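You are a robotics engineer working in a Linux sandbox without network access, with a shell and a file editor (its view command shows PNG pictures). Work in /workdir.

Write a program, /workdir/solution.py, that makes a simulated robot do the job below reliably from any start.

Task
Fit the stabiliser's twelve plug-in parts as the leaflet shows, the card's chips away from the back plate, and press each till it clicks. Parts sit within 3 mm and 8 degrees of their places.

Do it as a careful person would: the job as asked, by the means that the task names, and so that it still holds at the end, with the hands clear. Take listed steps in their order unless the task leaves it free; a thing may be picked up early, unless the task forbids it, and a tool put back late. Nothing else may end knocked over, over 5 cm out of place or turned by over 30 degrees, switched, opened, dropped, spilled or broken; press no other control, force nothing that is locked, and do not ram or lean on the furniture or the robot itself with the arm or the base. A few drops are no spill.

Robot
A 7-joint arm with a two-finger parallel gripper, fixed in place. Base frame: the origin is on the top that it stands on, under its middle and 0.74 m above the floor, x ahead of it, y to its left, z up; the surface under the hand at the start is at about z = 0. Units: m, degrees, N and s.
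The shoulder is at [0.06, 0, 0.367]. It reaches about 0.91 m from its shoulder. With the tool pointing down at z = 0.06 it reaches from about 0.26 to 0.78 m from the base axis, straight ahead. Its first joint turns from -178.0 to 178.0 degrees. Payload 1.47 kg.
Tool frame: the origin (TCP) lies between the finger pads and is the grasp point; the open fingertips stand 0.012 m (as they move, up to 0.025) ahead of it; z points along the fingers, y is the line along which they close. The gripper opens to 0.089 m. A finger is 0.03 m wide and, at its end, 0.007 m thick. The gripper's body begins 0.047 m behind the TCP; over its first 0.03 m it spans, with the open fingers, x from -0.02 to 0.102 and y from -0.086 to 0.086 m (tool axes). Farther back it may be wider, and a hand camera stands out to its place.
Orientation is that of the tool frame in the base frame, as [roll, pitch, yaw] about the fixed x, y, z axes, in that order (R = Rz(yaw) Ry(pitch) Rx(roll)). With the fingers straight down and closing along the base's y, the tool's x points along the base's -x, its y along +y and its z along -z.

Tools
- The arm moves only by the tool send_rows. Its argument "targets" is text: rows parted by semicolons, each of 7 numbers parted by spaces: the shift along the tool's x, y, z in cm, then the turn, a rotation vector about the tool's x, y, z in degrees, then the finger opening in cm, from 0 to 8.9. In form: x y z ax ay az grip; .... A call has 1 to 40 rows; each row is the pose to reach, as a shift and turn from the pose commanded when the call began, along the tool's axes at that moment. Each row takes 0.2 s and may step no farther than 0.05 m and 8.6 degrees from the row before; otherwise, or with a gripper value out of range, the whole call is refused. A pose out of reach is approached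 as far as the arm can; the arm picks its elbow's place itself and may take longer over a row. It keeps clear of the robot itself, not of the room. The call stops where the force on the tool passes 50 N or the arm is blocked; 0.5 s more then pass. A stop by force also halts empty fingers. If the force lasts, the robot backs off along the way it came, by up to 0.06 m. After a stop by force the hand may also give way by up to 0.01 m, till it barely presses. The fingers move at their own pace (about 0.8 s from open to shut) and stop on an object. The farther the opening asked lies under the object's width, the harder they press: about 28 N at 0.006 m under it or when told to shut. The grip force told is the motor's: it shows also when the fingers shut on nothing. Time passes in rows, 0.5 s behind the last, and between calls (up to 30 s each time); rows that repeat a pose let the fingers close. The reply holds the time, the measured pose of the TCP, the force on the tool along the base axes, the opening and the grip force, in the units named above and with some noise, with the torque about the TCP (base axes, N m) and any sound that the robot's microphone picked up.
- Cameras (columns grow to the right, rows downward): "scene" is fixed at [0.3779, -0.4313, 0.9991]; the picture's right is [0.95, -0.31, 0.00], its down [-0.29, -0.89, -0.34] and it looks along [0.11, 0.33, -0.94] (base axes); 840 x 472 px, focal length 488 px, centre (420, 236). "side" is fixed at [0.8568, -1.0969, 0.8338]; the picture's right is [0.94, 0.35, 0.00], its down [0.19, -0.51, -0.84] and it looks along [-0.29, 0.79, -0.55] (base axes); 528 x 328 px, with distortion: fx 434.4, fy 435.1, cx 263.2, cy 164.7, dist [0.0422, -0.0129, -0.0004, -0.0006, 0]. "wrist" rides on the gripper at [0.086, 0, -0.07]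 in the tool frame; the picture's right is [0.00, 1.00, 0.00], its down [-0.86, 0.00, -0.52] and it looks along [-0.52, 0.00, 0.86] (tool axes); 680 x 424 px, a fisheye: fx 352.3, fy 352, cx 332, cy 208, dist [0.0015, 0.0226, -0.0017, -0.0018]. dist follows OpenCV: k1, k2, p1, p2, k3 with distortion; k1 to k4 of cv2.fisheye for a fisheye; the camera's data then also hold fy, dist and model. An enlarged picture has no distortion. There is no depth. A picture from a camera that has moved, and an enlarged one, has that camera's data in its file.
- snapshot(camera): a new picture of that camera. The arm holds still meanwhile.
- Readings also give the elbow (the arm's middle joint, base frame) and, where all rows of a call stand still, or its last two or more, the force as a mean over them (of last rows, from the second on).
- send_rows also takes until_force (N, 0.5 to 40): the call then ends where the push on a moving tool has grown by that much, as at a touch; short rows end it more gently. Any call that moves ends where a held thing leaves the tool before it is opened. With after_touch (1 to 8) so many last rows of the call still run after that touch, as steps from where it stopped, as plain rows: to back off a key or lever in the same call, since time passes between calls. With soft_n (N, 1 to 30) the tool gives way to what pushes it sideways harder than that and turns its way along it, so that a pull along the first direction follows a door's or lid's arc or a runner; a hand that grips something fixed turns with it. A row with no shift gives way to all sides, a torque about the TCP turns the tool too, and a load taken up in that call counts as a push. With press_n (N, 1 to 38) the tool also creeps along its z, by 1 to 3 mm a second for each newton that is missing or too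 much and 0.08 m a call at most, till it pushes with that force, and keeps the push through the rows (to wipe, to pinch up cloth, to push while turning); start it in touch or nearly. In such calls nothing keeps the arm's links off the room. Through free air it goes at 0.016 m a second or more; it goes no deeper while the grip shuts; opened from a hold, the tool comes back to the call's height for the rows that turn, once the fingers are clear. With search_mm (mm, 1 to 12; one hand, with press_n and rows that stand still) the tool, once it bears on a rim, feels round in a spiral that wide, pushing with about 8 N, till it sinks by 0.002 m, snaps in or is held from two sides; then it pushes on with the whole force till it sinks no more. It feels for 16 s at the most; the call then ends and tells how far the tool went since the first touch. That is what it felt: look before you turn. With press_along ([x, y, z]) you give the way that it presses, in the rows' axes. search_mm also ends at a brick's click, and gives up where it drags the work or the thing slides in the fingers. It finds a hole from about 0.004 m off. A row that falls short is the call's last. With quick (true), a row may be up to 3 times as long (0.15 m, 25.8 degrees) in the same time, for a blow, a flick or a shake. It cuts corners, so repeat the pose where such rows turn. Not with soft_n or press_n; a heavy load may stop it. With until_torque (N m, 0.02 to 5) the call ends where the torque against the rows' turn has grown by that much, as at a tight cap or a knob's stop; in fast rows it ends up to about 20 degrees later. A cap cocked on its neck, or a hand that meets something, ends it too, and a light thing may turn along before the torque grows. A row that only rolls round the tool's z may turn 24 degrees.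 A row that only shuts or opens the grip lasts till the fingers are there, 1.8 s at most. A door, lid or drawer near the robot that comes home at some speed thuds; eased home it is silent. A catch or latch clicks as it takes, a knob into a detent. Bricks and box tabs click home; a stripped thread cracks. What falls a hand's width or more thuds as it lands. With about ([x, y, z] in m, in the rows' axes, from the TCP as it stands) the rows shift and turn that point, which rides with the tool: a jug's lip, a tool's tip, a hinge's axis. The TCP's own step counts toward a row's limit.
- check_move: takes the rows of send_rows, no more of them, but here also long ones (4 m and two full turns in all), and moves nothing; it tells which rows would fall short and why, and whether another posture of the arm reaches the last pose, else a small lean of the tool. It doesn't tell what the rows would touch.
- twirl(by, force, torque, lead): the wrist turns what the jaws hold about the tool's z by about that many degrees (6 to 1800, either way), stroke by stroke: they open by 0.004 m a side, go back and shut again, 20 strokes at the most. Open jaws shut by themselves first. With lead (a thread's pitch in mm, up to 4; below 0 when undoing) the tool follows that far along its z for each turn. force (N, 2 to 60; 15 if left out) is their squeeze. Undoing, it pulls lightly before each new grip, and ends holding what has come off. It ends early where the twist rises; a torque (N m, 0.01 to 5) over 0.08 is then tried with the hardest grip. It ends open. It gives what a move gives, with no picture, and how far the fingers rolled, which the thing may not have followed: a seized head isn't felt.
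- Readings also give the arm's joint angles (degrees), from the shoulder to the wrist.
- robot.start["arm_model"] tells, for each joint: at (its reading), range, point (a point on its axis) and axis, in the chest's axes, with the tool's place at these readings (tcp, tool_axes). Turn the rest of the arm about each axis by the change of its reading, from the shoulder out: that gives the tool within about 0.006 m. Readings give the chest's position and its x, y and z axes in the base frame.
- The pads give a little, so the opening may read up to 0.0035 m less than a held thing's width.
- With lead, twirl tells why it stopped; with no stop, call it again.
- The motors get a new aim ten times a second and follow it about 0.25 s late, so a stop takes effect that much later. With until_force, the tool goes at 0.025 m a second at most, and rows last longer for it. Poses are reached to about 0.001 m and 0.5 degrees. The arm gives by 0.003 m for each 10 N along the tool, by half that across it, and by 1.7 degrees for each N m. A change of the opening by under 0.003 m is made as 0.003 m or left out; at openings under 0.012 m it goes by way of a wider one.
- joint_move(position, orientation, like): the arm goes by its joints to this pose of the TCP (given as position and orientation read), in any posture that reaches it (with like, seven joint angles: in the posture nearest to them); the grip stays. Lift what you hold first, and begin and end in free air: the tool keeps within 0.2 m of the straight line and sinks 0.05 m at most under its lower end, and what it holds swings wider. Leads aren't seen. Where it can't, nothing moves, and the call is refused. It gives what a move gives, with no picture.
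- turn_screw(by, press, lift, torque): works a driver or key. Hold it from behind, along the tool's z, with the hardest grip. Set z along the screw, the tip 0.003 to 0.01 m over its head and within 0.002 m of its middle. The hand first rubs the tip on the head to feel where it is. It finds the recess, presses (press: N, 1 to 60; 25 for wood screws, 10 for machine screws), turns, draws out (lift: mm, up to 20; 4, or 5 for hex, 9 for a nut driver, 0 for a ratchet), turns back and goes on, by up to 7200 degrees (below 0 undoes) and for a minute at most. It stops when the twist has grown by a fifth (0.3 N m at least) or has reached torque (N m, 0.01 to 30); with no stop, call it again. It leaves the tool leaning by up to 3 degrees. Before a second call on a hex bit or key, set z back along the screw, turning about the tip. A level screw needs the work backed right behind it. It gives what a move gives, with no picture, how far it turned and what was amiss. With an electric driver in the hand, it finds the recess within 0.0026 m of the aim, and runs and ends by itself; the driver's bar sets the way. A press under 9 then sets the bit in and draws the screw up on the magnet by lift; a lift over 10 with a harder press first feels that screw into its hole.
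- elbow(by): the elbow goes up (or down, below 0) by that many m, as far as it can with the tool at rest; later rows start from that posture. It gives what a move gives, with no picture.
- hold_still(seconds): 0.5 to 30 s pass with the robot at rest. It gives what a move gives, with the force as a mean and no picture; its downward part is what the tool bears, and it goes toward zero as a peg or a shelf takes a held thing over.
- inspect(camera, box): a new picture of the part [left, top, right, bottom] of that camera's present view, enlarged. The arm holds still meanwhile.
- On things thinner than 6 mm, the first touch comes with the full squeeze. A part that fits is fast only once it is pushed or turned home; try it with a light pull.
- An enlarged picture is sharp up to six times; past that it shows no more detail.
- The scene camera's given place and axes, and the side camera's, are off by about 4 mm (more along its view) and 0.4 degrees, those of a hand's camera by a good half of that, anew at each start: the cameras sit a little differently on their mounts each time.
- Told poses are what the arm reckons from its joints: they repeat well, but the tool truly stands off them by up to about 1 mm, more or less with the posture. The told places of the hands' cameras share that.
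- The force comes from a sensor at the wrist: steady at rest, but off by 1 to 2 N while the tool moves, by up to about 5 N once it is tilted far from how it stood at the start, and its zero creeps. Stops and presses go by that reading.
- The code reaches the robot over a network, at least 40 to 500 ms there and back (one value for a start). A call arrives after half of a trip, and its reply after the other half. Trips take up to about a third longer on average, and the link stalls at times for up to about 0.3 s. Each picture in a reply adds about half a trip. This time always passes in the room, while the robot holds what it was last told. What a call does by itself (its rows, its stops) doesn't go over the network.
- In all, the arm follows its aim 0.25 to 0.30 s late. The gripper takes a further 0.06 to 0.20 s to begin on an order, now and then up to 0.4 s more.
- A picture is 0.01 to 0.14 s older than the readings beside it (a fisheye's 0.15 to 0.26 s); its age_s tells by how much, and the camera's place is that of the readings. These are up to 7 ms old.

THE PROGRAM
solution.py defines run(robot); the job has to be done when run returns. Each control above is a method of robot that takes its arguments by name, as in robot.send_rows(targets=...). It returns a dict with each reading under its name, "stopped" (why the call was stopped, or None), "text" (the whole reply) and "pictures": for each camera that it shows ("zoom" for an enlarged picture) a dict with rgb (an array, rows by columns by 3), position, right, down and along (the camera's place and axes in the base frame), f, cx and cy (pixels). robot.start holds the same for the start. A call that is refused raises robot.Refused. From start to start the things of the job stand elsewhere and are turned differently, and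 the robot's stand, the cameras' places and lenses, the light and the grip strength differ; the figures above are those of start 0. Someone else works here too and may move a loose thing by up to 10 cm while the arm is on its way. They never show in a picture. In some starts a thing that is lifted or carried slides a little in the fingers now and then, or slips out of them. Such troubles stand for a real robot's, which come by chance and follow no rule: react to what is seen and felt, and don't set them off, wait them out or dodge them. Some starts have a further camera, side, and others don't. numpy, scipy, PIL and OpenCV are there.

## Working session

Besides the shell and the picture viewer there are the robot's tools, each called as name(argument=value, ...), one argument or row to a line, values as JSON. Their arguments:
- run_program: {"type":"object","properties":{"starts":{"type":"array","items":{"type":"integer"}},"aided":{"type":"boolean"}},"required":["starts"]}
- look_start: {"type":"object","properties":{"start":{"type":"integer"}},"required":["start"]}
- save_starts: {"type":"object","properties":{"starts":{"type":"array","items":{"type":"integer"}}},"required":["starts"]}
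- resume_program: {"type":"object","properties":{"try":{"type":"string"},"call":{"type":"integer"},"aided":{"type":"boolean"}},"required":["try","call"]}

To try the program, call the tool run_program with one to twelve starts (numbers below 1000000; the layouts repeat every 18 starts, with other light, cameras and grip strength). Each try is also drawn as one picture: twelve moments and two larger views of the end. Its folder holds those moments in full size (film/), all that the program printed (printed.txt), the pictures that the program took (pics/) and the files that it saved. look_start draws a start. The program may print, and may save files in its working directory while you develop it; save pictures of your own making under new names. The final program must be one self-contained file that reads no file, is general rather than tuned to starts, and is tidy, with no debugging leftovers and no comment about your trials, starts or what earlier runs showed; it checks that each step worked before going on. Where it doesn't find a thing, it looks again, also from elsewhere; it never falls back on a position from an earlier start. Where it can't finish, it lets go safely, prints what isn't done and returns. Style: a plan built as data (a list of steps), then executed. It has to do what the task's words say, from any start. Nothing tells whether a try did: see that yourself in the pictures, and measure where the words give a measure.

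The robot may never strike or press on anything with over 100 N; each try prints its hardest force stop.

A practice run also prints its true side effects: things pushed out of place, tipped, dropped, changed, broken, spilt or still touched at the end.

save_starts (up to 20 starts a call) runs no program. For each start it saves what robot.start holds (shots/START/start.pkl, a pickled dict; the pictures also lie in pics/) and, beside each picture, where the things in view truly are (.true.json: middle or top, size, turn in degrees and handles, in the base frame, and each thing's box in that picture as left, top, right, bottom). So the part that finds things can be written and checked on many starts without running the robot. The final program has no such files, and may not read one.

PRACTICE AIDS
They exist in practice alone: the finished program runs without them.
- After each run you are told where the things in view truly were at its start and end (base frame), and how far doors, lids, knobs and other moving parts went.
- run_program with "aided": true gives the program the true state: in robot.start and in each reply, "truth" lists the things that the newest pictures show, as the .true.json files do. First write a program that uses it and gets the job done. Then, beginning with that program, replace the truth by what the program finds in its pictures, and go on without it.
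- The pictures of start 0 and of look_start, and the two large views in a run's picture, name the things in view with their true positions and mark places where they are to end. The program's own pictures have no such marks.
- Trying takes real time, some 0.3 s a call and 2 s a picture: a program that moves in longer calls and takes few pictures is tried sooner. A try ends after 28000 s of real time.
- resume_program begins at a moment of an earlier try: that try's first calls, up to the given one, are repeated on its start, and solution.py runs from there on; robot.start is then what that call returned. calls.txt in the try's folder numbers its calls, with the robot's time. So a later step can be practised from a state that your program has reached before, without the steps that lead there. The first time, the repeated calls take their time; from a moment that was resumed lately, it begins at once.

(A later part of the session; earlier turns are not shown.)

```bash
cd /workdir; cat src/32_solids.py src/35_models.py
```

```text
# --------------------------------------------------------------------------- solids


class Solid:
    """A convex solid of one colour."""

    def __init__(self, points, colour):
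        self.points, self.colour = np.array(points, float), colour
        hull = ConvexHull(self.points)
        same = np.abs(hull.equations[:, None] - hull.equations).max(-1) < 1e-4
        first, face = np.unique(same.argmax(1), return_inverse=True)
        self.planes = hull.equations[first]
        edges = sorted((*sorted(np.delete(hull.simplices[i], k)), *sorted((face[i], face[j])))
                       for i, around in enumerate(hull.neighbors) for k, j in enumerate(around)
                       if face[i] < face[j])
        self.edges = self.points[np.array(edges)[:, :2]]
        self.flanks = self.planes[np.array(edges)[:, 2:], :3]

    def depth(self, points):
        return -(points @ self.planes[:, :3].T + self.planes[:, 3]).max(-1)

    def moved(self, T):
        twin = object.__new__(Solid)
        twin.points, twin.colour = apply(T, self.points), self.colour
        twin.planes = self.planes @ inv(T)
        twin.edges, twin.flanks = apply(T, self.edges), self.flanks @ T[:3, :3].T
        return twin


def block(x, y, z, colour, bevel=0.0):
    """A box between the given limits; a single number is a width centred on zero."""
    limits = np.array([(-v / 2, v / 2) if np.isscalar(v) else v for v in (x, y, z)], float)
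    signs = np.array(list(itertools.product((-1, 1), repeat=3)))
    middle, half = limits.mean(1), np.ptp(limits, axis=1) / 2
    insets = bevel * (1 - np.eye(3)) if bevel else np.zeros((1, 3))
    return Solid(np.vstack([middle + signs * (half - inset) for inset in insets]), colour)


def turned(profile, colour, sides=32):
    """A round solid about z from (radius, height) pairs."""
    angles = np.arange(sides) * 2 * np.pi / sides
    return Solid([(r * np.cos(a), r * np.sin(a), z) for r, z in profile for a in angles], colour)


def placed(solids, x=0.0, y=0.0, z=0.0):
    return [solid.moved(shift(x, y, z)) for solid in solids]


class Body:
    """Solids that move together, with marks: lines that show on their faces."""

    def __init__(self, solids, marks=()):
        self.solids, self.marks = list(solids), list(marks)
        self.colours = np.array([s.colour for s in solids])
        self.planes = np.vstack([s.planes for s in solids])
        self.first_plane = np.cumsum([0] + [len(s.planes) for s in solids[:-1]])
        self.edges = np.vstack([s.edges for s in solids])
        self.flanks = np.vstack([s.flanks for s in solids])
        self.points = np.vstack([s.points for s in solids])
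        self.low, self.high = self.points.min(0), self.points.max(0)
        self.middle = (self.low + self.high) / 2
        self.radius = np.linalg.norm(self.points - self.middle, axis=1).max()
        self.area = np.sort(self.high - self.low)[1:].prod()    # of its broadest side

    @functools.lru_cache(None)
    def surface(self, spacing):
        """Evenly spread points on the outside of the body, their normals, colours and areas."""
        found = []
        for solid in self.solids:
            low, size = solid.points.min(0), np.ptp(solid.points, axis=0)
            counts = np.maximum(np.rint(size / spacing), 1).astype(int)
            cell = size / counts
            grid = low + (np.moveaxis(np.indices(counts), 0, -1) + 0.5) * cell
            for axis, sign in itertools.product(range(3), (-1, 1)):
                starts, way = np.take(grid, 0, axis).reshape(-1, 3), sign * np.eye(3)[axis]
                front = solid.planes[solid.planes[:, :3] @ way > 0.05]
                reach = -(starts @ front[:, :3].T + front[:, 3]) / (front[:, :3] @ way)
                points, normals = starts + reach.min(1)[:, None] * way, front[reach.argmin(1), :3]
                keep = (np.abs(normals).argmax(1) == axis) & (solid.depth(points) > -0.01)
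                for other in self.solids:
                    keep &= other.depth(points + normals / 10) < 0
                areas = cell.prod() / cell[axis] / np.abs(normals[keep, axis])
                found.append((points[keep], normals[keep], np.full(keep.sum(), solid.colour, "U8"), areas))
        return [np.concatenate(column) for column in zip(*found)]

    def cast(self, eye, rays):
        """Distance along each ray to the body (inf: it misses), the solid and the normal met."""
        slope = (rays @ self.planes[:, :3].T).astype(np.float32)
        slope[slope == 0] = 1e-9
        reach = -(self.planes[:, :3] @ eye + self.planes[:, 3]).astype(np.float32) / slope
        entering = np.where(slope < 0, reach, -np.inf)
        enter = np.maximum.reduceat(entering, self.first_plane, 1)
        leave = np.minimum.reduceat(np.where(slope > 0, reach, np.inf), self.first_plane, 1)
        enter[(enter > leave) | (enter < 0)] = np.inf
        distance = enter.min(1)
        return distance, enter.argmin(1), self.planes[(entering == distance[:, None]).argmax(1), :3]


def cast(view, pixels, things):
    """Distance, colour and normal of what the pixels show among (body, pose) pairs."""
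    rays = view.rays(pixels)
    distance, colour = np.full(len(rays), np.inf), np.full(len(rays), "", dtype="U8")
    normal = np.zeros((len(rays), 3))
    for body, T in things:
        towards = apply(T, body.middle) - view.eye
        near = np.flatnonzero(np.linalg.norm(np.cross(rays, towards), axis=1) < body.radius)
        if len(near):
            d, solid, n = body.cast(apply(inv(T), view.eye), rays[near] @ T[:3, :3])
            first = d < distance[near]
            hit = near[first]
            distance[hit], colour[hit] = d[first], body.colours[solid[first]]
            normal[hit] = n[first] @ T[:3, :3].T
    return distance, colour, normal


# --------------------------------------------------------------------------- the stabiliser
# The chassis frame lies on the table under the chassis's middle, y towards the back plate.

MAT = 11.0          # top of the job board
BOARD_TOP = 23.1    # top of the circuit board
MAT_X, MAT_Y = (-328.5, 329), (-160.8, 137.3)


def rim(width, depth, wall, z, colour):
    sides = [block(wall, depth, z, colour).moved(shift(x=s * (width - wall) / 2)) for s in (-1, 1)]
    ends = [block(width - 2 * wall, wall, z, colour).moved(shift(y=s * (depth - wall) / 2)) for s in (-1, 1)]
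    return sides + ends


def fuse_holder():
    clip = [block(7, 14.8, (27, 30.5), "brass"), block(7, (-7.4, -5.4), (27, 38.5), "brass"),
            block(7, (5.4, 7.4), (27, 38.5), "brass")]
    solids = [block(49.2, 49.2, (BOARD_TOP, 27), "black")]
    for end, y in itertools.product((-1, 1), (-12.95, 12.95)):
        solids += placed(clip, 13.9 * end, y) + placed([block(3, 10, (27, 36), "black")], 20.9 * end, y)
    return solids


RELAY_SOCKET = [block(23.9, 29.5, (BOARD_TOP, 33), "black")]
SOCKETS = {  # place on the circuit board, shape
    "blue relay": ((-84.5, 3.8), RELAY_SOCKET),
    "orange relay": ((-37.75, 3.8), RELAY_SOCKET),
    "black relay": ((9.0, 3.8), RELAY_SOCKET),
    "fuse cover": ((-71.55, -59.9), fuse_holder()),
    "control card": ((71.7, 9.75), [block(47.3, 9.5, (BOARD_TOP, 31.1), "white")]),
    "green link block": ((-4.8, -71.75), [block(25.5, 13.4, (BOARD_TOP, 30.1), "green")]),
    "grey link block": ((42.0, -71.75), [block(20.7, 13.4, (BOARD_TOP, 30.1), "grey")]),
    "trimmer cap": ((89.6, -61.9), [turned([(8, BOARD_TOP), (8, 32.1)], "grey"),
                                    turned([(2.95, 32.1), (2.95, 43.1), (2.2, 43.9)], "brass")]),
    "heat sink": ((41.85, -32.0), [block(10.1, 4.7, (BOARD_TOP, 38.5), "black", 0.4)]),
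    "pilot lamp": ((-7.9, -37.0), [turned([(10, BOARD_TOP), (10, 31)], "black")]),
}
CIRCUIT_BOARD = Body([block((-109.3, 109.4), (-89.7, 31.6), (21.5, BOARD_TOP), "green")]
                     + [s for place, shape in SOCKETS.values() for s in placed(shape, *place)])
FRAME = Body(rim(260.6, 210.7, 9.3, (MAT, 18), "wood") + rim(240, 190, 2.5, (MAT, 21.5), "steel")
             + [block(236, 186, (MAT, 13), "steel"), block(240, (92, 95), (MAT, 56.5), "steel")])
TRANSFORMER = Body([block((-103.5, -20), (47.8, 77.8), (13, 60.5), "steel"),
                    block((-86, -38), (36, 91), (22, 52), "yellow", 5)])
WIRES = Body([block((-38, 108), (28, 58), (20, 40), "mixed")])
NESTS = [Body(placed(shape, x, y)) for x, y, shape in (
    (-184.7, -32, rim(49, 16, 2.5, (MAT, 21), "wood")), (-254.7, -32, rim(49, 16, 2.5, (MAT, 21), "wood")),
    (189.6, 56.3, [block(57, 15.3, (MAT, 18.6), "wood")]), (175, -12, rim(28, 17, 3.5, (MAT, 16), "wood")),
    (239.8, -12, rim(23, 17, 3.5, (MAT, 16), "wood")), (174.6, -76.8, [turned([(11, MAT), (11, 16)], "wood")]))]
PERCHES = [nest.middle for nest in NESTS[:3]]     # long enough to lay the card on
JOB_BOARD = Body([block((-326.8, 327.4), (-159.1, 135.5), (10, MAT), "mat"), block(MAT_X, MAT_Y, (0, 10), "wood")])
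LEAFLET = Body([Solid([(x, y, z) for x in (-232, 232) for y, z in ((160, 0), (345, 268), (356, 268), (356, 0))],
                      "mixed")])
WALL = Body([block(1400, (378, 450), (0, 2000), "white")])
LABEL = Body([block((-325, -277), (102, 132), (MAT, MAT + 0.1), "mixed")])
SCENERY = [JOB_BOARD, FRAME, TRANSFORMER, WIRES, CIRCUIT_BOARD, LEAFLET, LABEL, *NESTS]
LANDMARKS = Body([solid for body in (JOB_BOARD, FRAME, CIRCUIT_BOARD, *NESTS) for solid in body.solids])


def relay(colour):
    blades = [block(0.8, 4.4, (0, 7), "brass").moved(shift(x, y)) for x in (-6, 6) for y in (-7.35, 0, 7.35)]
    return Body([block(21, 28, (7, 38), colour, 1), *blades])


def link_block(width, colour):
    return Body([block(width, 13, (7, 23), colour, 1), block(width - 1.6, 8.4, (0, 7.6), colour, 0.5)])


def heat_sink():
    fins = [block(6.4, 1.4, (0, 26), "white").moved(shift(x, y)) for x in (-10.7, 10.7) for y in (-4.3, 0, 4.3)]
    seams = [[(-7.5, y, 16.6), (7.5, y, 16.6)] for y in (-5, 5)] + [[(x, -3.6, 16.6), (x, 3.6, 16.6)] for x in (-7.5, 7.5)]
    seams += [[(x, y, 2), (x, y, 24)] for x in (-7.6, 7.6) for y in (-5, 5)]
    slot = [[(x, -4, 0), (x, 4, 0)] for x in (-5.9, 5.9)] + [[(-5, y, 0), (5, y, 0)] for y in (-3.6, 3.6)]
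    return Body([block(15, 10, (0, 26), "white"), *fins], seams + slot)


def fuse():
    barrel = turned([(4.6, -18.9), (5.1, -18.4), (5.1, 18.4), (4.6, 18.9)], "white").moved(turn(Y, 90))
    cap_rims = [[apply(turn(X, a), (x, 0, 5.1)) for a in (roll, roll + 15)]
                for x in (-9.6, 9.6) for roll in range(0, 360, 15)]
    return Body([barrel], cap_rims)


FUSE = fuse()
COVER = Body([block(54, 54, (0, 23), "clear")])
CARD = Body([block(53.8, 1.8, (8, 46), "green"), block(40, 1.8, (0, 8), "brass"),
             block((-21.8, -2.1), (-4, -0.9), (19.9, 27.5), "black"),
             block((4.2, 13), (-4, -0.9), (13.8, 21.5), "black"),
             block((15, 22.9), (-6.4, -0.9), (12.8, 26.9), "blue")])
CAP = Body([turned([(9.7, 0), (9.7, 11.2)], "yellow"), turned([(9.4, 11.2), (9.4, 15), (8.4, 16)], "yellow")])
LAMP = Body([turned([(8, 8), (8, 22), (5, 25)], "red"), turned([(5.2, 0), (5.95, 0.8), (5.95, 8)], "brass")])


@dataclass(eq=False)
class Part:
    """A plug-in part. Its frame stands as the part does when fitted: z up, y to the back plate."""
    name: str
    body: Body
    seat: np.ndarray        # in the chassis frame
    travel: float           # from the socket's mouth to the seat
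    widths: dict            # between the faces that the pads may take, by axis
    turns: int = 2          # how many ways round it fits
    axis: int = None        # of a round part
    leans: tuple = (0,)     # how it may come to lean, about its x, in the play of its socket
    shallow: dict = field(default_factory=dict)     # widths that leave the fingertips little to hold by
    nests: tuple = ()       # poses in the job board's nests, in the chassis frame
    pose: np.ndarray = None  # in the base frame, while it is known
    last_seen: np.ndarray = None    # where it last lay for certain, or left the fingers
    fitted: bool = False

    @property
    def colour(self):
        return self.body.colours[0]

    @property
    def place(self):
        return apply(self.pose, self.body.middle)

    def spins(self):
        """The turns that leave it as it is."""
        rolls = range(0, 360, 20) if self.axis is not None else [0]
        return np.array([turn(Z, 360 * i / self.turns) @ turn(np.eye(3)[self.axis or 0], roll)
                         for i in range(self.turns) for roll in rolls])

    def angle(self, A, B):
        """How far two poses are turned apart, leaving out turns that do not show."""
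        traces = np.einsum("ij,kji->k", (inv(A) @ B)[:3, :3], self.spins[:, :3, :3])
        return np.degrees(np.arccos(np.clip((traces.max() - 1) / 2, -1, 1)))


def leaflet_parts():
    """The twelve parts in the order of the leaflet's steps."""
    def seat(name, z, y=0.0):
        return shift(*SOCKETS[name][0], z) @ shift(y=y)

    def part(name, body, z, *rest, **options):
        return Part(name, body, seat(name, z), *rest, **options)

    cartridge = dict(widths={0: 37.8}, shallow={1: 10.2}, axis=0,
                     nests=(shift(-184.8, -32, 22.9), shift(-254.8, -32, 22.9)))
    return [
        *(part(f"{colour} relay", relay(colour), 26, 7, {0: 21, 1: 28, 2: 38}) for colour in ("blue", "orange", "black")),
        Part("rear fuse", FUSE, seat("fuse cover", 35.6, 12.95), 7, **cartridge),
        Part("front fuse", FUSE, seat("fuse cover", 35.6, -12.95), 7, **cartridge),
        part("fuse cover", COVER, BOARD_TOP, 18, {0: 54, 1: 54}, turns=4),
        part("control card", CARD, BOARD_TOP, 8, {1: 1.8}, turns=1, leans=(0, 5, -5), shallow={0: 54, 2: 46},
             nests=(shift(190, 58.1, MAT) @ turn(X, 1.2),)),
        part("green link block", link_block(22, "green"), BOARD_TOP, 7, {0: 22, 1: 13, 2: 23}),
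        part("grey link block", link_block(17, "grey"), BOARD_TOP, 7, {0: 17, 1: 13, 2: 23}),
        part("trimmer cap", CAP, 32.1, 12, {1: 19.4}, turns=1, axis=2),
        part("heat sink", heat_sink(), BOARD_TOP, 15.5, {0: 27.8, 1: 10, 2: 26}),
        part("pilot lamp", LAMP, BOARD_TOP, 8, {1: 16}, turns=1, axis=2),
    ]


# --------------------------------------------------------------------------- the gripper

PAD_WIDTH, PAD_LENGTH = 30, 30
HAND = Body([block(40, 130, (-80, -47), "robot"), block((20, 102), 64, (-100, -47), "robot"),
             block((-42, 42), 100, (-175, -77), "robot"), block((-54, -30), 70, (-148, -97), "robot")])


def tip(opening):
    """How far the fingertips stand ahead of the TCP; the fingers swing on links."""
    return 25.3 - 55.7 + np.sqrt(55.7 ** 2 - ((opening - 17) / 2) ** 2)


@functools.lru_cache(None)
def fingers(narrow, wide):
    """The space that both fingers sweep between two openings: their pads, and the links behind."""
    ahead, inner, outer = max(tip(narrow), tip(wide)), narrow / 2, wide / 2
    pad = [block(PAD_WIDTH, (inner, outer + 7), (ahead - 40, ahead), "robot"),
           block(14, (inner + 7, outer + 13), (ahead - 45, ahead - 11), "robot")]
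    link = [Solid([(x, y, z) for x in (-17, 17) for y, z in (
        (inner, ahead - 40), (outer + 22, ahead - 38), (outer + 42, -42), (outer + 42, -50), (8, -50))], "robot")]
    return tuple(Body(side + [s.moved(turn(Z, 180)) for s in side]) for side in (pad, link))


STAND = Body([block((-150, 140), (-140, 228), (60, 112), "robot"),     # with the berth that the arm gives it
              *placed([turned([(75, 100), (75, 420)], "robot")], 60, 0)])
POLE = Body(placed([turned([(38, 100), (38, 1000)], "robot")], -103, 163))      # the arm avoids it by itself
ARM_PIECE = Body([block(160, 160, 160, "robot", 40)])
```

```bash
cd /workdir; cat src/60_hand.py src/65_bench.py
```

```text
# --------------------------------------------------------------------------- driving the robot


class Trouble(Exception):
    """A step did not go as it should; it may be tried again."""


class FellShort(Trouble):
    """The arm has not got where it was sent."""


class Dropped(Trouble):
    """The fingers have lost what they held."""


def in_rows(way, pace=25.0):
    """Evenly spaced poses along a way, at most `pace` mm and 6.5 degrees apart."""
    legs = [untwist(inv(A) @ B) for A, B in zip(way, way[1:])]
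    lengths = [max(np.linalg.norm(v[:3]) / pace, np.linalg.norm(v[3:]) / 6.5, 1e-6) for v in legs]
    marks = np.cumsum([0] + lengths)
    stops = np.interp(np.linspace(0, marks[-1], int(marks[-1]) + 2)[1:-1], marks, range(len(way)))
    return [way[int(s)] @ twist(legs[int(s)] * (s % 1)) for s in stops] + [way[-1]]


class Hand:
    """The robot's controls in base-frame poses, with the latest readings."""

    def __init__(self, robot):
        self.robot, start = robot, robot.start
        self.arm = Arm(start)
        self.lenses = start["pictures"]
        self.clicks = 0     # heard since a part was last taken up
        self.pops = []      # where the tool was when a part was heard to leave its seat
        self.note(start)
        self.told_mount = inv(self.pose) @ camera_pose(self.lenses["wrist"])
        self.camera_error = {name: np.eye(4) for name in self.lenses}
        self.gains = {name: np.ones(3) for name in self.lenses}
        self.aim, self.grip = self.pose, self.opening

    @property
    def mount(self):
        return self.told_mount @ self.camera_error["wrist"]

    def note(self, reply):
        spin = Rotation.from_euler("xyz", reply["orientation"], degrees=True)
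        self.pose = pose(spin.as_matrix(), np.array(reply["position"]) * 1000)
        self.joints = np.array(reply["joint angles"])
        self.force = np.array(reply["wrist_force"])
        self.opening, self.squeeze = reply["width"] * 1000, reply["grip_force"]
        self.stopped = reply["stopped"]
        self.clicks += any(sound in str(reply.get("heard")) for sound in ("snap", "click"))
        if "pop" in str(reply.get("heard")):
            self.pops.append(self.pose[:3, 3])
        if "left the tool" in str(self.stopped):
            self.aim = self.pose
            raise Dropped("it slipped out of the fingers")

    def send(self, poses, grip=None, **options):
        """One call of rows through the given poses."""
        self.grip = self.grip if grip is None else float(np.clip(grip, 0, 89))
        steps = [untwist(inv(self.aim) @ T) * [.1, .1, .1, 1, 1, 1] for T in poses]
        rows = ";".join(" ".join(f"{v:.4f}" for v in (*step, self.grip / 10)) for step in steps)
        self.note(self.robot.send_rows(targets=rows, **options))
        distance, angle = apart(poses[-1], self.pose)
        loaded = self.stopped or "press_n" in options or distance > 2 or angle > 1.5
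        self.aim = self.pose if loaded else poses[-1] @ twist(0.2 * untwist(inv(poses[-1]) @ self.pose))

    def through(self, rows, grip=None, **options):
        """Rows, in as few calls as they allow; True if nothing stopped them."""
        while rows:
            near = itertools.takewhile(lambda T: apart(self.aim, T)[1] < 120, rows[:40])
            count = max(len(list(near)), 1)
            self.send(rows[:count], grip, **options)
            if self.stopped:
                return False
            distance, angle = apart(self.pose, rows[count - 1])
            if distance > 8 or angle > 5:
                raise FellShort("the arm fell short of its aim")
            rows = rows[count:] and in_rows([self.aim, rows[count]], 45) + rows[count + 1:]
        return True

    def line(self, target, grip=None, pace=25.0, **options):
        return self.through(in_rows([self.aim, target], pace), grip, **options)

    def travel(self, target, room, grip=None, load=None):
        """Go to the target by a way that clears the room, and rest there; load: points that ride along."""
        openings = sorted((self.opening, self.opening if grip is None else grip))
        lowest = gripper_clouds(*map(round, openings))[0] if load is None else load

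        def clearance(q):
            tools = self.arm.forward(q)[0]
            points = place_all(tools, lowest)
            gaps = [room.gap(tools, openings, 12), room.arm_gap(self.arm, q), room.headroom(points, 12).min(1)]
            if apart(tools[0], tools[-1])[0] > 120:     # something may have been put down unseen
                gaps.append(points[..., 2].min(1) - (55 if load is None else 28))
            return np.min(gaps, 0)

        (joints,), (strain,) = self.arm.solve(target[None])
        if not np.isfinite(strain):
            raise Trouble("the arm does not reach there")
        q = np.linspace(self.joints, joints, int(np.abs(joints - self.joints).max() / 1.5) + 2)
        straight = np.flatnonzero(np.abs(q[:, 5]) < 15)
        if len(straight) and 0 < straight[0] and straight[-1] < len(q) - 1:    # pass that in the arm's plane
            q[:, 4] = np.interp(range(len(q)), [0, *straight[[0, -1]], len(q) - 1], [q[0, 4], 0, 0, q[-1, 4]])
        try:
            self.glide(target, q, clearance(q), grip, 40 if load is None else 25)
            if np.abs(joints - self.joints).max() > 25:
                self.swing(target, joints, clearance, grip)
        except FellShort:
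            if not self.swing(target, joints, clearance, grip):
                raise
        self.settle()

    def glide(self, target, q, gap, grip, pace):
        """Follow in rows the way that the joint angles q make, lifted wherever the gap under it is small."""
        if gap.min() < -300:
            raise Trouble("there is no free way there")
        path = self.arm.forward(q)[0]
        path[0], path[-1] = self.aim, target
        along = np.cumsum([0] + [max(d, 2 * a) for d, a in map(apart, path[:-1], path[1:])])
        beyond = np.maximum(np.abs(along[:, None] - along) - 15, 0)
        path[:, 2, 3] = np.maximum(path[:, 2, 3], np.where(
            gap < 14, path[:, 2, 3] + 14 - gap - 0.6 * beyond, -np.inf).max(1))
        if apart(self.aim, path[0])[0] > 1:
            self.go(in_rows([self.aim, path[0]]))
        rows = in_rows([self.aim, *path[1:]], pace)
        if apart(path[-1], target)[0] > 1:
            rows += [path[-1]] + in_rows([path[-1], target], 15)
        self.go(rows + [target], grip)

    def swing(self, target, joints, clearance, grip):
        """Go by the joints, in which rows let the posture stray, as high as need be; False if that cannot be."""
        for rise in (0, 40, 90, 160):
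            ends = shift(z=rise) @ np.array([self.aim, target])
            q, reached = self.arm.follow(ends, [self.joints, joints])
            if reached.all() and clearance(np.linspace(*q, 60)).min() > 10:
                if rise or grip not in (None, self.grip):
                    self.go(in_rows([self.aim, ends[0]]), grip)
                angles = Rotation.from_matrix(ends[1, :3, :3]).as_euler("xyz", degrees=True)
                try:
                    self.note(self.robot.joint_move(position=(ends[1, :3, 3] / 1000).tolist(),
                                                    orientation=angles.tolist(), like=q[1].tolist()))
                except self.robot.Refused:
                    if rise:
                        self.go(in_rows([self.aim, shift(z=-rise) @ ends[0]], 15))
                    return False
                self.aim = self.pose if self.stopped else ends[1]
                if self.stopped:
                    raise Trouble(f"the arm was stopped on its way: {self.stopped}")
                if rise:
                    self.go(in_rows([self.aim, target], 15))
                return True
        return False

    def go(self, rows, grip=None):
        if not self.through(rows, grip):
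            raise Trouble(f"the arm was stopped on its way: {self.stopped}")

    def home_in(self, target):
        """Take out what the arm has fallen short of a pose nearby."""
        for _ in range(2):
            distance, angle = apart(self.pose, target)
            if distance < 0.5 and angle < 0.4:
                break
            self.send([self.aim @ inv(self.pose) @ target] * 2)

    def fingers(self, opening):
        self.send([self.aim] * 2, opening)

    def push(self, way, force, rows, **options):
        self.send([self.aim] * rows, press_n=force, press_along=(unit(way) @ self.aim[:3, :3]).tolist(), **options)

    def ease_off(self):
        """Give way to whatever load is left on the tool."""
        for _ in range(3):
            if np.linalg.norm(self.force) > 5:
                self.push(-self.force, 1, 5)

    def press(self, force):
        """Push down until a click, with that force at most, then ease off."""
        way = -Z - 0.4 * unit(self.aim[:3, 3] * [1, 1, 0])      # inwards, as the arm gives outwards
        clicks = self.clicks
        for share, rows in ((0.3, 4), (0.55, 6), (1, 8)):
            if self.clicks == clicks and self.force[2] < share * force - 3:
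                self.push(way, share * force, rows)
        self.push(way, 1, 5)
        self.ease_off()

    def feel_in(self, force):
        """Feel round on a rim for the hole, and push the held part into it."""
        self.push(-Z, force, 8, search_mm=4)
        self.ease_off()

    def settle(self):
        self.note(self.robot.hold_still(seconds=0.5))

    def look(self, points=None, camera="wrist"):
        """An enlarged picture that holds the given points."""
        lens, error = self.lenses[camera], self.camera_error[camera]
        low, high = np.zeros(2), np.array(lens["rgb"].shape[1::-1])
        if points is not None:
            place = self.pose @ self.mount if camera == "wrist" else camera_pose(lens) @ error
            pixels = raw_pixels(lens, place, points)
            middle = (pixels.min(0) + pixels.max(0)) / 2
            half = np.maximum(np.ptp(pixels, axis=0) / 2, 40)
            low, high = np.maximum(middle - half, low), np.minimum(middle + half, high)
        if (high - low).min() < 20:
            raise Trouble("the place is out of the camera's view")
        picture = self.robot.inspect(camera=camera, box=[int(v) for v in (*low, *high)])["pictures"]["zoom"]
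        view = View(balanced(picture["rgb"], self.gains[camera]), camera_pose(picture) @ error, picture["f"],
                    np.array([picture["cx"], picture["cy"]]))
        view.robot = [(body, self.pose) for body in fingers(*[round(self.opening)] * 2)]
        if camera == "wrist":
            view.tool = pose((view.pose @ inv(self.mount))[:3, :3], self.pose[:3, 3])
            view.pose = view.tool @ self.mount
        else:
            joints = self.arm.forward(self.joints)[1][0]
            view.robot += [(HAND, self.pose)] + [(ARM_PIECE, shift(*point)) for a, b in zip(joints, joints[1:])
                                                 for point in np.linspace(a, b, 4)]
        return view

# --------------------------------------------------------------------------- what stands where


def ball(point, radius):
    return np.asarray(point) + radius * np.vstack([np.eye(3), -np.eye(3)])


def fallen_flat(body, T):
    """The pose, tipped about the body's lowest point until it lies flat."""
    points, up = apply(T, body.points), T[:3, np.abs(T[2, :3]).argmax()]
    foot, up = points[points[:, 2].argmin()], up * np.sign(up[2])
    return shift(*foot) @ turn(unit(np.cross(up, Z)), np.degrees(np.arccos(min(up[2], 1)))) @ shift(*-foot) @ T


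class Bench:
    """The chassis and the parts, as far as they are known."""

    def __init__(self, parts):
        self.parts = parts
        self.chassis = None
        self.floor = None           # all that a loose part may lie on
        self.walled_room = None     # and with it what the arm has to keep off

    def set_chassis(self, chassis):
        self.chassis = chassis
        fitted = [part for part in self.parts if part.fitted]
        for part in fitted:
            part.pose = chassis @ part.seat
        self.floor = Room(chassis, self.scenery() + [(part.body, part.pose) for part in fitted])
        self.walled_room = self.floor.plus([(WALL, chassis), (STAND, np.eye(4))])

    def set_fitted(self, part, fitted):
        part.fitted = fitted
        self.set_chassis(self.chassis)

    def at(self, x, y, z):
        return apply(self.chassis, (x, y, z))

    def ground(self, points):
        """The height of the surface under the points; narrow things do not count."""
        around = points[:, None] + level_grid((-14, 15), (-14, 15), 0, 7).reshape(-1, 3)
        under = around[..., 2] - self.floor.headroom(around, 0)
        on_mat = self.floor.headroom(points * [1, 1, 0], 0) < -5
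        return np.where(on_mat, np.maximum(np.percentile(under, 30, axis=1, method="lower"), MAT), 0)

    def rested(self, body, T):
        """The pose, set flat on the surface under it if it nearly lies so."""
        middle, flat = apply(T, body.middle), fallen_flat(body, T)
        flat = shift(*middle - apply(flat, body.middle)) @ flat
        drop = apply(flat, body.points)[:, 2].min() - self.ground(middle[None])[0]
        return shift(z=-drop) @ flat if abs(drop) < 1.5 and apart(T, flat)[1] < 2 else T

    def in_mouth(self, part):
        """Whether the part stands upright in or on its own socket."""
        seat = self.chassis @ part.seat
        off = part.place - apply(seat, part.body.middle)
        return np.hypot(*off[:2]) < 2.5 and off[2] < part.travel + 1 and part.angle(seat, part.pose) < 12

    def exposed(self):
        """The fitted parts, less the fuses once the cover hides them."""
        covered = any(part.fitted for part in self.parts if part.body is COVER)
        return [part for part in self.parts if part.fitted and not (covered and part.body is FUSE)]

    def exposed_near(self, points):
        return [part for part in self.exposed()
                if any(np.hypot(*(point - part.place)[:2]) < part.body.radius + 40 for point in points)]

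    def on_leaflet(self, point):
        """Whether the point lies over the leaflet: nothing stays on its slope, but it has pictures of the parts."""
        x, y, _ = apply(inv(self.chassis), point)
        return abs(x) < LEAFLET.high[0] and y > LEAFLET.low[1] + 5

    def scenery(self):
        return [(body, self.chassis) for body in SCENERY]

    def placed_parts(self, without=None):
        return [(p.body, p.pose) for p in self.parts if p.pose is not None and p is not without]

    def room(self, without=None):
        return self.walled_room.plus(self.placed_parts(without))

    def in_sight(self, view, without=None):
        """All that a view may show: (body, pose) pairs."""
        return [*self.scenery(), (STAND, np.eye(4)), (POLE, np.eye(4)), *self.placed_parts(without), *view.robot]
```

```bash
cd /workdir; cat src/70_eyes.py
```

```text
# --------------------------------------------------------------------------- looking


class Eyes:
    """Takes the pictures, and keeps the bench up to date from them."""

    def __init__(self, hand, bench):
        self.hand, self.bench = hand, bench
        self.ruled_out = {}

    def stands(self, point, distance, yaws, leans):
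        """Tool poses from which the wrist camera sees the point just above the fingers."""
        spot = apply(self.hand.mount, distance * unit(np.array([0, -0.2, 1])))
        return np.array([shift(*point) @ turn(Z, yaw) @ turn(Y, -lean) @ DOWN @ shift(*-spot)
                         for yaw, lean in zip(yaws, leans)])

    def effort(self, tools, room):
        """How awkward the poses are to take from here (inf: impossible)."""
        joints, strain = self.hand.arm.solve(tools)
        gap = np.minimum(room.gap(tools, (89, 89), 12), room.arm_gap(self.hand.arm, joints))
        gap = np.minimum(gap, place_all(tools, gripper_clouds(89, 89)[0])[..., 2].min(1) - 50)
        return np.where(gap > 20, strain + np.abs(joints - self.hand.joints).max(1) / 150, np.inf)

    def close_up(self, point, radius, earlier=(), part=None, distance=175):
        """A wrist picture of the place, from a side that the earlier ones did not take."""
        hand, room = self.hand, self.bench.room()
        yaws, leans = np.array(list(itertools.product(range(0, 360, 30), (-15, 3, 22, 45)))).T
        tools = np.vstack([self.stands(point, d, yaws, leans) for d in (distance, distance + 60)])
        eyes = (tools @ hand.mount)[:, :3, 3]
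        cost = self.effort(tools, room) + np.repeat([0, 0.8], len(yaws))
        cost += np.abs(np.degrees(np.arccos(unit(eyes - point)[:, 2])) - 20) / 40
        for view in earlier:
            cosine = np.clip(unit(eyes - point) @ unit(view.eye - point), -1, 1)
            cost += np.maximum(0, 32 - np.degrees(np.arccos(cosine))) / 8
        lines = eyes[:, None, None] + np.linspace(0.5, 0.95, 30)[:, None, None] * (
            ball(point, 8)[[0, 1, 3, 4]] - eyes[:, None, None])
        cost += 4 * (self.bench.room(part).headroom(lines, 0) < 0).any(1).mean(1)
        if not np.isfinite(cost.min()):
            raise Trouble("the camera cannot get there")
        hand.travel(tools[cost.argmin()], room, grip=89)
        return hand.look(ball(point, radius))

    def park(self):
        """Swing the arm off the board, out of the scene camera's way."""
        way = heading(self.bench.at(0, -600, 0))
        self.hand.travel(turn(Z, way) @ shift(400, 0, 260) @ DOWN, self.bench.room(), grip=89)

    def overview(self):
        """Scene pictures of the job board and the table around it."""
        self.park()
        tiles = [[self.bench.at(x + dx, y + dy, 20) for dx in (-165, 165) for dy in (-150, 150)]
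                 for x in (-265, 0, 265) for y in (-195, 40)]
        views = []
        for tile in tiles:
            with contextlib.suppress(Trouble):
                views.append(self.hand.look(np.array(tile), "scene"))
        return views

    def board_views(self):
        """Wrist pictures of the circuit board from several sides."""
        hand, room, views = self.hand, self.bench.room(), []
        middle = self.bench.at(0, -30, BOARD_TOP)
        corners = np.array([self.bench.at(x, y, 20) for x in (-135, 135) for y in (-110, 50)])
        for yaw, lean in ((-130, 5), (-65, -15), (0, 45), (0, -10), (65, 25), (130, -5)):
            tools = self.stands(middle, 230, heading(middle) + yaw + np.array([0, 15, -15, 0]), [lean] * 3 + [20])
            cost = self.effort(tools, room) + [0, 0.3, 0.3, 1]
            if np.isfinite(cost.min()):
                hand.travel(tools[cost.argmin()], room, grip=89)
                views.append(hand.look(corners))
        return views

    def find_chassis(self):
        """Find the chassis roughly in the scene camera's whole picture."""
        hand = self.hand
        for swing in (0, 35, -70):
            if swing:   # the arm may hide it
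                above = shift(z=max(300 - hand.aim[2, 3], 0)) @ hand.aim
                hand.through(in_rows([hand.aim, above, turn(Z, swing) @ above]))
            score, chassis = match_chassis(hand.look(camera="scene"), shift(x=450), 560, range(0, 360, 5), 8)
            if score > 0.3:
                self.bench.set_chassis(chassis)
                self.park()
                score, chassis = match_chassis(hand.look(camera="scene"), chassis, 40, range(-6, 7), 4)
                if score > 0.4:
                    return self.bench.set_chassis(chassis)
        raise Trouble("the stabiliser is not to be seen")

    def balance(self, camera, views):
        gains = colour_gains(views, self.bench.in_sight)
        self.hand.gains[camera] = self.hand.gains[camera] * gains
        for view in views:
            view.rgb = balanced(view.rgb, gains)

    def calibrate(self):
        """Find the chassis, and learn from it how each camera's colours and place are off."""
        hand, bench = self.hand, self.bench
        hand.camera_error = {name: np.eye(4) for name in hand.lenses}
        self.find_chassis()
        views = self.board_views()
        if len(views) < 3:
            raise Trouble("the wrist camera cannot get round the circuit board")
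        bench.set_chassis(match_chassis(views[0], bench.chassis, 24, range(-4, 5), 2)[1])
        self.balance("wrist", views)
        chassis, hand.camera_error["wrist"], agreed = fit_mount(views, bench.chassis, hand.told_mount)
        if agreed < 0.55:
            raise Trouble("the wrist camera's pictures do not suit the circuit board")
        bench.set_chassis(chassis)
        views = self.overview()
        self.balance("scene", views)
        seen, agreed = self.landmarks(views, (10, 10, 6, 0.4, 0.4, 0.5), (16, 10, 5, 2.5, 1.5))
        if agreed < 0.55:
            raise Trouble("the scene camera's pictures do not suit the job board")
        hand.camera_error["scene"] = inv(views[0].pose) @ chassis @ inv(seen) @ views[0].pose

    def landmarks(self, views, spreads, reaches):
        """The chassis pose that suits scene pictures, and how well."""
        def others(view):
            return [(TRANSFORMER, self.bench.chassis), *self.bench.placed_parts(), *view.robot]
        return fit(views, LANDMARKS, self.bench.chassis, others, about(LANDMARKS), spreads, reaches)[:2]

    def survey(self):
        """Bring the job board and the loose parts up to date from the scene camera."""
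        for again in (False, True):
            if again:
                self.find_chassis()
            views = self.overview()
            seen, agreed = self.landmarks(views, (10, 10, 0.01, 0.01, 0.01, 2), (12, 6, 3, 1.5))
            if agreed > 0.55:
                break
        else:
            raise Trouble("the job board is not to be made out")
        distance, angle = apart(self.bench.chassis, seen)
        if distance > 1.5 or angle > 0.4:
            self.bench.set_chassis(seen)
        self.search(views)

    def sweep(self):
        """Look for the loose parts with the wrist camera, place by place."""
        views = []
        for x, y in ((-270, -130), (-270, 70), (-90, 120), (90, 120), (270, 70),
                     (270, -130), (90, -220), (0, -30), (-90, -220)):
            with contextlib.suppress(Trouble):
                views.append(self.close_up(self.bench.at(x, y, 20), 150, distance=260))
        self.search(views)

    def search(self, views):
        """Check each loose part's place in the views, and look for those that are not there."""
        bench = self.bench

        def sight(part, place):
            view = max(views, key=lambda v: v.shows(v.project(ball(place, 35))).sum() + v.scale(place) / 10)
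            return identify(part, [view], place, bench)

        def credit(part, taken, sighting):
            place = apply(sighting.pose, part.body.middle)
            if bench.on_leaflet(place) or any(np.linalg.norm(place - other) < radius for other, radius in taken):
                return 0
            strayed = 0 if part.last_seen is None else np.hypot(*(place - part.last_seen)[:2])
            return sighting.outline + sighting.merit / 4 + sighting.cover - np.clip(strayed / 300 - 0.2, 0, 0.5)

        loose = sorted((part for part in bench.parts if not part.fitted), key=lambda part: -part.body.area)
        for part in loose:
            if part.pose is not None and self.cover(part, views) < 0.1:
                part.pose = None
        grid = apply(bench.chassis, level_grid((-440, 440), (-360, 200), 22, 2.5))
        missing = [part for part in loose if part.pose is None]
        backdrops = [Backdrop(view, view.project(grid), grid, bench.in_sight(view), 2.5) for view in views if missing]
        for part in missing:
            ruled_out = self.ruled_out.get(part, [])
            others = [other for other in bench.parts if other.pose is not None]
            places = likely_places(part, backdrops, grid, ruled_out + [(o.place, o.body.area ** 0.5 / 2) for o in others])
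            places += [apply(bench.chassis @ nest, part.body.middle) for nest in (*part.nests, part.seat)]
            places += [] if part.last_seen is None else [part.last_seen]
            found = [s for s in (sight(part, place) for place in places) if s.outline > 0.4 and s.cover > -0.3]
            rank = functools.partial(credit, part, ruled_out + [(other.place, 6) for other in others])
            best = max(found, key=rank, default=None)
            if best and rank(best) > 0:
                part.pose = best.pose

    def cover(self, part, views):
        """How well the colours in the best of the views bear out the part's pose."""
        things = functools.partial(self.bench.in_sight, without=part)
        return max((Silhouettes(part.body, [view], part.place, things).covers(part.pose)[0]
                    for view in views if view.shows(view.project(part.place), 10)), default=-1)

    def study(self, part, views):
        """Take the part's exact pose from close-ups, added to the views; False if it is not there."""
        place = part.place
        for count in range(1, 5):
            views.append(self.close_up(place, part.body.radius + 14, views, part))
            sighting = identify(part, views[-min(count, 3):], place, self.bench)
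            if sighting.cover < -0.3 and count > 1:
                return False
            if sighting.outline > 0.4 and sighting.cover > -0.3:
                part.pose = self.bench.rested(part.body, sighting.pose)
                place = part.place
            plain = sighting.outline + max(sighting.cover, 0) / 2 > 0.55
            if count > 1 and plain and sighting.merit > (0.88, 0.75, 0.65)[count - 2]:
                part.last_seen = place
                return True
        return False

    def locate(self, part):
        """Make sure of where and how a loose part lies, searching ever wider for it."""
        self.ruled_out, views = {part: []}, []
        for search in (None, self.survey, self.survey, self.survey, self.sweep, self.survey, self.sweep):
            if search == self.sweep:
                self.ruled_out[part] = []
            if search:
                search()
            if part.pose is not None:
                place = part.place
                if self.study(part, views):
                    return
                del views[:-2]
                self.ruled_out[part] += [(place, 12)] if search else []
                part.pose = None
        raise Trouble("it is not to be found")

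    def glance(self, part):
        """Check from just above a part that it still lies there, and set its pose right."""
        view = self.hand.look(ball(part.place, part.body.radius + 10))
        things = functools.partial(self.bench.in_sight, without=part)
        sighting = refine(part, [view], part.pose, things, (1.5, 1.5, 0.1, 0.1, 0.1, 2))
        cover, = Silhouettes(part.body, [view], part.place, things).covers(sighting.pose)
        distance, angle = apart(part.pose, sighting.pose)
        if sighting.outline < (0.4 if cover > -0.3 else 0.7) or distance > 3.5 or angle > 6:
            raise Trouble("it no longer lies where it was seen")
        part.pose = sighting.pose

    def in_hand(self, part, held):
        """The pose of a held part in the tool's frame, set right from the wrist camera's picture."""
        view = self.hand.look(ball(apply(self.hand.pose @ held, part.body.middle), part.body.radius + 16))
        return between_pads(part, view, held, functools.partial(self.bench.in_sight, without=part))

    def socket(self, part, held):
        """The chassis pose as the wrist camera shows it from above the part's socket."""
        bench = self.bench
        view = self.hand.look(ball((bench.chassis @ part.seat)[:3, 3], 65))
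        others = [(FRAME, bench.chassis), (TRANSFORMER, bench.chassis), (part.body, view.tool @ held),
                  *bench.placed_parts(part), *view.robot]
        seen, agreed, _ = fit([view], CIRCUIT_BOARD, bench.chassis, lambda view: others, about(CIRCUIT_BOARD),
                              (2, 2, 0.2, 0.05, 0.05, 0.3), (3, 2, 1))
        if agreed < 0.45:
            raise Trouble("the socket is not where it was seen")
        if apart(bench.chassis, seen)[0] > 1.5:
            bench.set_chassis(pose(seen[:3, :3], [*seen[:2, 3], bench.chassis[2, 3]]))
        return seen

    def shows_seated(self, part, views):
        things = functools.partial(self.bench.in_sight, without=part)
        sightings = (refine(part, views, part.pose @ turn(X, lean), things, (1.5, 1.5, 1.5, 1, 1, 1))
                     for lean in part.leans)
        return any(s.outline > 0.45 and apart(part.pose, s.pose)[0] < 2.5 for s in sightings)

    def seated(self, part, from_here=True):
        """Whether close-ups show the part in its seat."""
        self.hand.settle()
        views = [self.hand.look(ball(part.place, part.body.radius + 14))] if from_here else []
        while not (views and self.shows_seated(part, views)):
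            if len(views) == 3:
                return False
            views.append(self.close_up(part.place, part.body.radius + 14, views, part))
        return True

    def missing(self):
        """The fitted parts that are no longer to be seen in their seats."""
        self.park()
        view = self.hand.look(ball(self.bench.at(0, -25, 35), 140), "scene")
        return [part for part in self.bench.exposed()
                if not (self.shows_seated(part, [view]) or self.seated(part, from_here=False))]
```

```bash
cd /workdir; cat src/90_job.py src/99_run.py
```

```text
# --------------------------------------------------------------------------- handling the parts


def over(tool, height):
    """The tool drawn back, as nearly upward as lets the fingers slide off what is between them."""
    closing = tool[:3, 1]
    return shift(*height * unit(Z - closing[2] * closing)) @ tool


class Fitter:
    """Moves the parts from where they lie into their sockets."""

    def __init__(self, robot, parts):
        self.hand = Hand(robot)
        self.bench = Bench(parts)
        self.eyes = Eyes(self.hand, self.bench)
        self.planner = Planner(self.hand.arm, self.bench)
        self.held = None    # the pose, in the tool's frame, of the part between the fingers

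    def fit(self, part):
        """Seat a part, and after it those near any place where one was heard to pop out meanwhile."""
        self.seat(part)
        for _ in range(2):
            pops, self.hand.pops = self.hand.pops, []
            for other in self.bench.exposed_near(pops):
                self.seat(other)

    def seat(self, part):
        """Get a part into its socket, with as many new holds and new tries as that takes."""
        troubles = []
        self.bench.set_fitted(part, False)
        self.planner.shunned = []
        for _ in range(24):
            tool, stuck = None, len(troubles) > 1 and troubles[-1] == troubles[-2]
            try:
                if stuck:
                    self.eyes.survey()
                self.eyes.locate(part)
                if self.bench.in_mouth(part) and (self.hand.clicks or not stuck):
                    return self.press_home(part)
                move = self.planner.next_move(part)
                if not move:
                    self.nudge(part)
                    continue
                tool = part.pose @ move.spin @ move.grasp
                self.pick(part, move)
                tool = move.target @ move.grasp
                if move.kind == "seat":
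                    return self.insert(part, move)
                self.put_down(part, move.target, move.leave_opening)
            except (Trouble, self.hand.robot.Refused) as trouble:
                print(f"{part.name}: {trouble}")
                troubles.append(str(trouble))
                if part.pose is None and tool is not None:
                    part.last_seen = self.hand.pose[:3, 3]
                self.planner.learn(None if isinstance(trouble, Dropped) else tool)
                self.let_go(part)
                if troubles.count(troubles[-1]) > 4:
                    raise
        raise Trouble("no hold on it suits its socket")

    def pick(self, part, move):
        hand = self.hand
        hand.travel(over(part.pose @ move.spin @ move.grasp, HOVER), self.bench.room(), move.take_opening)
        self.eyes.glance(part)
        tool = part.pose @ move.spin @ move.grasp
        hand.line(over(tool, 30), pace=10)
        if not hand.line(over(tool, 2), pace=4, until_force=5):
            raise Trouble("the fingers met something on their way down")
        hand.home_in(over(tool, 2))
        short, heights = hand.aim @ inv(hand.pose), (1.3, 0.6, 0, 0)
        if move.width in part.shallow.values():     # the fingertips feel for what it lies on
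            hand.fingers(move.width + min(move.width / 3, 5))
            heights = np.arange(1.5, -2.5, -0.3)
        hand.through([short @ over(tool, height) for height in heights], until_force=3)
        hand.fingers(0)
        off = untwist(inv(hand.pose) @ tool)
        if not -min(3.8, move.width - 0.6) < hand.opening - move.width < 1.5:
            raise Trouble("the fingers did not close on it")
        self.held = twist(off * [1, 0, 1, 0, 1, 0]) @ inv(move.grasp)
        part.pose, hand.clicks = None, 0
        hand.line(over(hand.aim, 25), pace=6)

    def nudge(self, part):
        """Push a part that the fingers cannot get round towards the open."""
        hand = self.hand
        tool, step = self.planner.nudge(part)
        hand.travel(shift(z=HOVER) @ tool, self.bench.room(), grip=0)
        if hand.line(tool, pace=4, until_force=5):
            hand.line(shift(*step) @ tool, pace=2, until_force=5)
            part.pose = shift(*(hand.pose - tool)[:2, 3]) @ part.pose
        self.planner.learn(tool)
        hand.line(shift(z=HOVER) @ hand.aim, pace=10)

    def carry(self, part, target):
        self.hand.travel(target @ inv(self.held), self.bench.room(), load=apply(self.held, cloud(part.body, 4)))

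    def height(self, seat):
        """How far the held part stands over a pose."""
        return (self.hand.pose @ self.held)[2, 3] - seat[2, 3]

    def release(self, part, opening):
        part.pose = self.hand.pose @ self.held
        self.held = None
        self.hand.fingers(opening)
        self.hand.line(over(self.hand.aim, HOVER), pace=10)

    def put_down(self, part, target, opening):
        hand = self.hand
        self.carry(part, shift(z=20) @ target)
        tool = target @ inv(self.held)
        hand.through([shift(z=z) @ tool for z in (*range(17, 2, -3), *np.arange(3, -8, -0.4))], until_force=2.5)
        self.release(part, opening)
        part.pose = fallen_flat(part.body, part.pose)

    def insert(self, part, move):
        hand = self.hand
        spin = pose((inv(self.bench.chassis @ part.seat) @ move.target)[:3, :3])
        short = move.target[2, 3] - (self.bench.chassis @ part.seat)[2, 3]
        for _ in range(2):
            self.carry(part, shift(z=part.travel + 14) @ self.bench.chassis @ part.seat @ spin)
            self.held = self.eyes.in_hand(part, self.held)
            seat = self.eyes.socket(part, self.held) @ part.seat @ spin
            mouth = shift(z=part.travel + 3) @ seat @ inv(self.held)
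            if hand.line(mouth, pace=4, until_force=5):
                hand.home_in(mouth)
            self.push_in(part, seat, max(short, 2.5))
            if hand.clicks or self.height(seat) < part.travel - 2:
                break
            hand.line(shift(z=12) @ hand.aim, pace=4)
        else:
            raise Trouble("it does not go into its socket")
        self.release(part, move.leave_opening)
        if not hand.clicks:
            return self.press_home(part)
        self.confirm(part)

    def push_in(self, part, seat, near_enough):
        """Lower the held part into its socket and press, until it clicks or goes no deeper."""
        hand = self.hand
        hand.line(shift(z=-part.travel - 7) @ hand.aim, pace=1.5, until_force=9)
        for on_rim in (self.height(seat) > part.travel - 2, True):
            if on_rim and not hand.clicks:
                hand.feel_in(24)
            if not hand.clicks:
                hand.press(26)
            if hand.clicks or self.height(seat) < near_enough or on_rim:
                return

    def press_home(self, part):
        """Press a part that stands in its socket's mouth down with the shut fingertips."""
        hand, bench = self.hand, self.bench
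        top = apply(part.seat, part.body.middle + Z * (part.body.high - part.body.middle))
        tools = np.array([bench.chassis @ shift(*top) @ turn(Z, yaw) @ DOWN @ shift(z=-tip(0))
                          for yaw in range(0, 360, 45)])
        room = bench.room(part)
        cost = self.planner.rate(np.eye(4)[None], tools, 0, room)[0]
        if not np.isfinite(cost.min()):
            raise Trouble("the fingertips cannot get at it")
        tool = tools[cost.argmin()]
        earlier = hand.clicks
        hand.travel(shift(z=part.travel + 20) @ tool, bench.room(), grip=0)
        hand.line(tool, pace=2, until_force=3)
        hand.press(34)
        height = hand.pose[2, 3] - tool[2, 3]
        hand.line(shift(z=HOVER) @ hand.aim, pace=10)
        hand.fingers(60)
        if hand.clicks == earlier and not (earlier and abs(height) < 1.3):
            raise Trouble("it does not click home")
        self.confirm(part)

    def confirm(self, part):
        part.pose = self.bench.chassis @ part.seat
        if not self.eyes.seated(part):
            raise Trouble("it is not seen in its place")
        self.bench.set_fitted(part, True)

    def let_go(self, part):
        """After trouble: put down what the fingers still hold, and draw them back."""
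        hand = self.hand
        if self.held is not None and hand.opening > 0.6:
            with contextlib.suppress(Trouble):
                hand.line(shift(z=25) @ hand.aim, pace=6)
                attitudes = [turn(Z, yaw) @ pose((hand.pose @ self.held)[:3, :3]) for yaw in range(0, 360, 30)]
                targets = self.planner.set_down(part, attitudes)
                effort = self.eyes.effort(shift(z=80) @ targets @ inv(self.held), self.bench.room())
                return self.put_down(part, targets[effort.argmin()], hand.opening + 12)
        with contextlib.suppress(Trouble):
            if self.held is not None and hand.opening > 0.6:
                hand.line(shift(z=-hand.aim[2, 3]) @ hand.aim, pace=4, until_force=3)
                self.release(part, hand.opening + 6)
        self.held = None
        with contextlib.suppress(Trouble):
            hand.fingers(hand.opening + 6)
            hand.line(over(hand.aim, max(110 - hand.aim[2, 3], 10)), pace=10)

    def check(self):
        """See that every part still sits in its place, and fit again any that does not."""
        for part in self.eyes.missing():
            self.fit(part)



# --------------------------------------------------------------------------- the job


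def make_plan(fitter, parts):
    """The job as a list of steps: what each is called, and the action that does it."""
    return [
        ("find the stabiliser", fitter.eyes.calibrate),
        ("look over the loose parts", fitter.eyes.survey),
        *((f"fit the {part.name}", functools.partial(fitter.fit, part)) for part in parts),
        ("check the finished board", fitter.check),
        ("take the hand clear", fitter.eyes.park),
    ]


def run(robot):
    parts = leaflet_parts()
    fitter = Fitter(robot, parts)
    plan = make_plan(fitter, parts)
    for number, (name, action) in enumerate(plan):
        try:
            action()
        except (Trouble, robot.Refused) as trouble:
            print(f"Could not {name}: {trouble}.")
            print("Not done:", "; ".join(name for name, _ in plan[number:]))
            with contextlib.suppress(Trouble, robot.Refused):
                fitter.hand.line(shift(z=max(250 - fitter.hand.aim[2, 3], 0)) @ fitter.hand.aim)
            return
    print("All twelve parts are fitted.")
```

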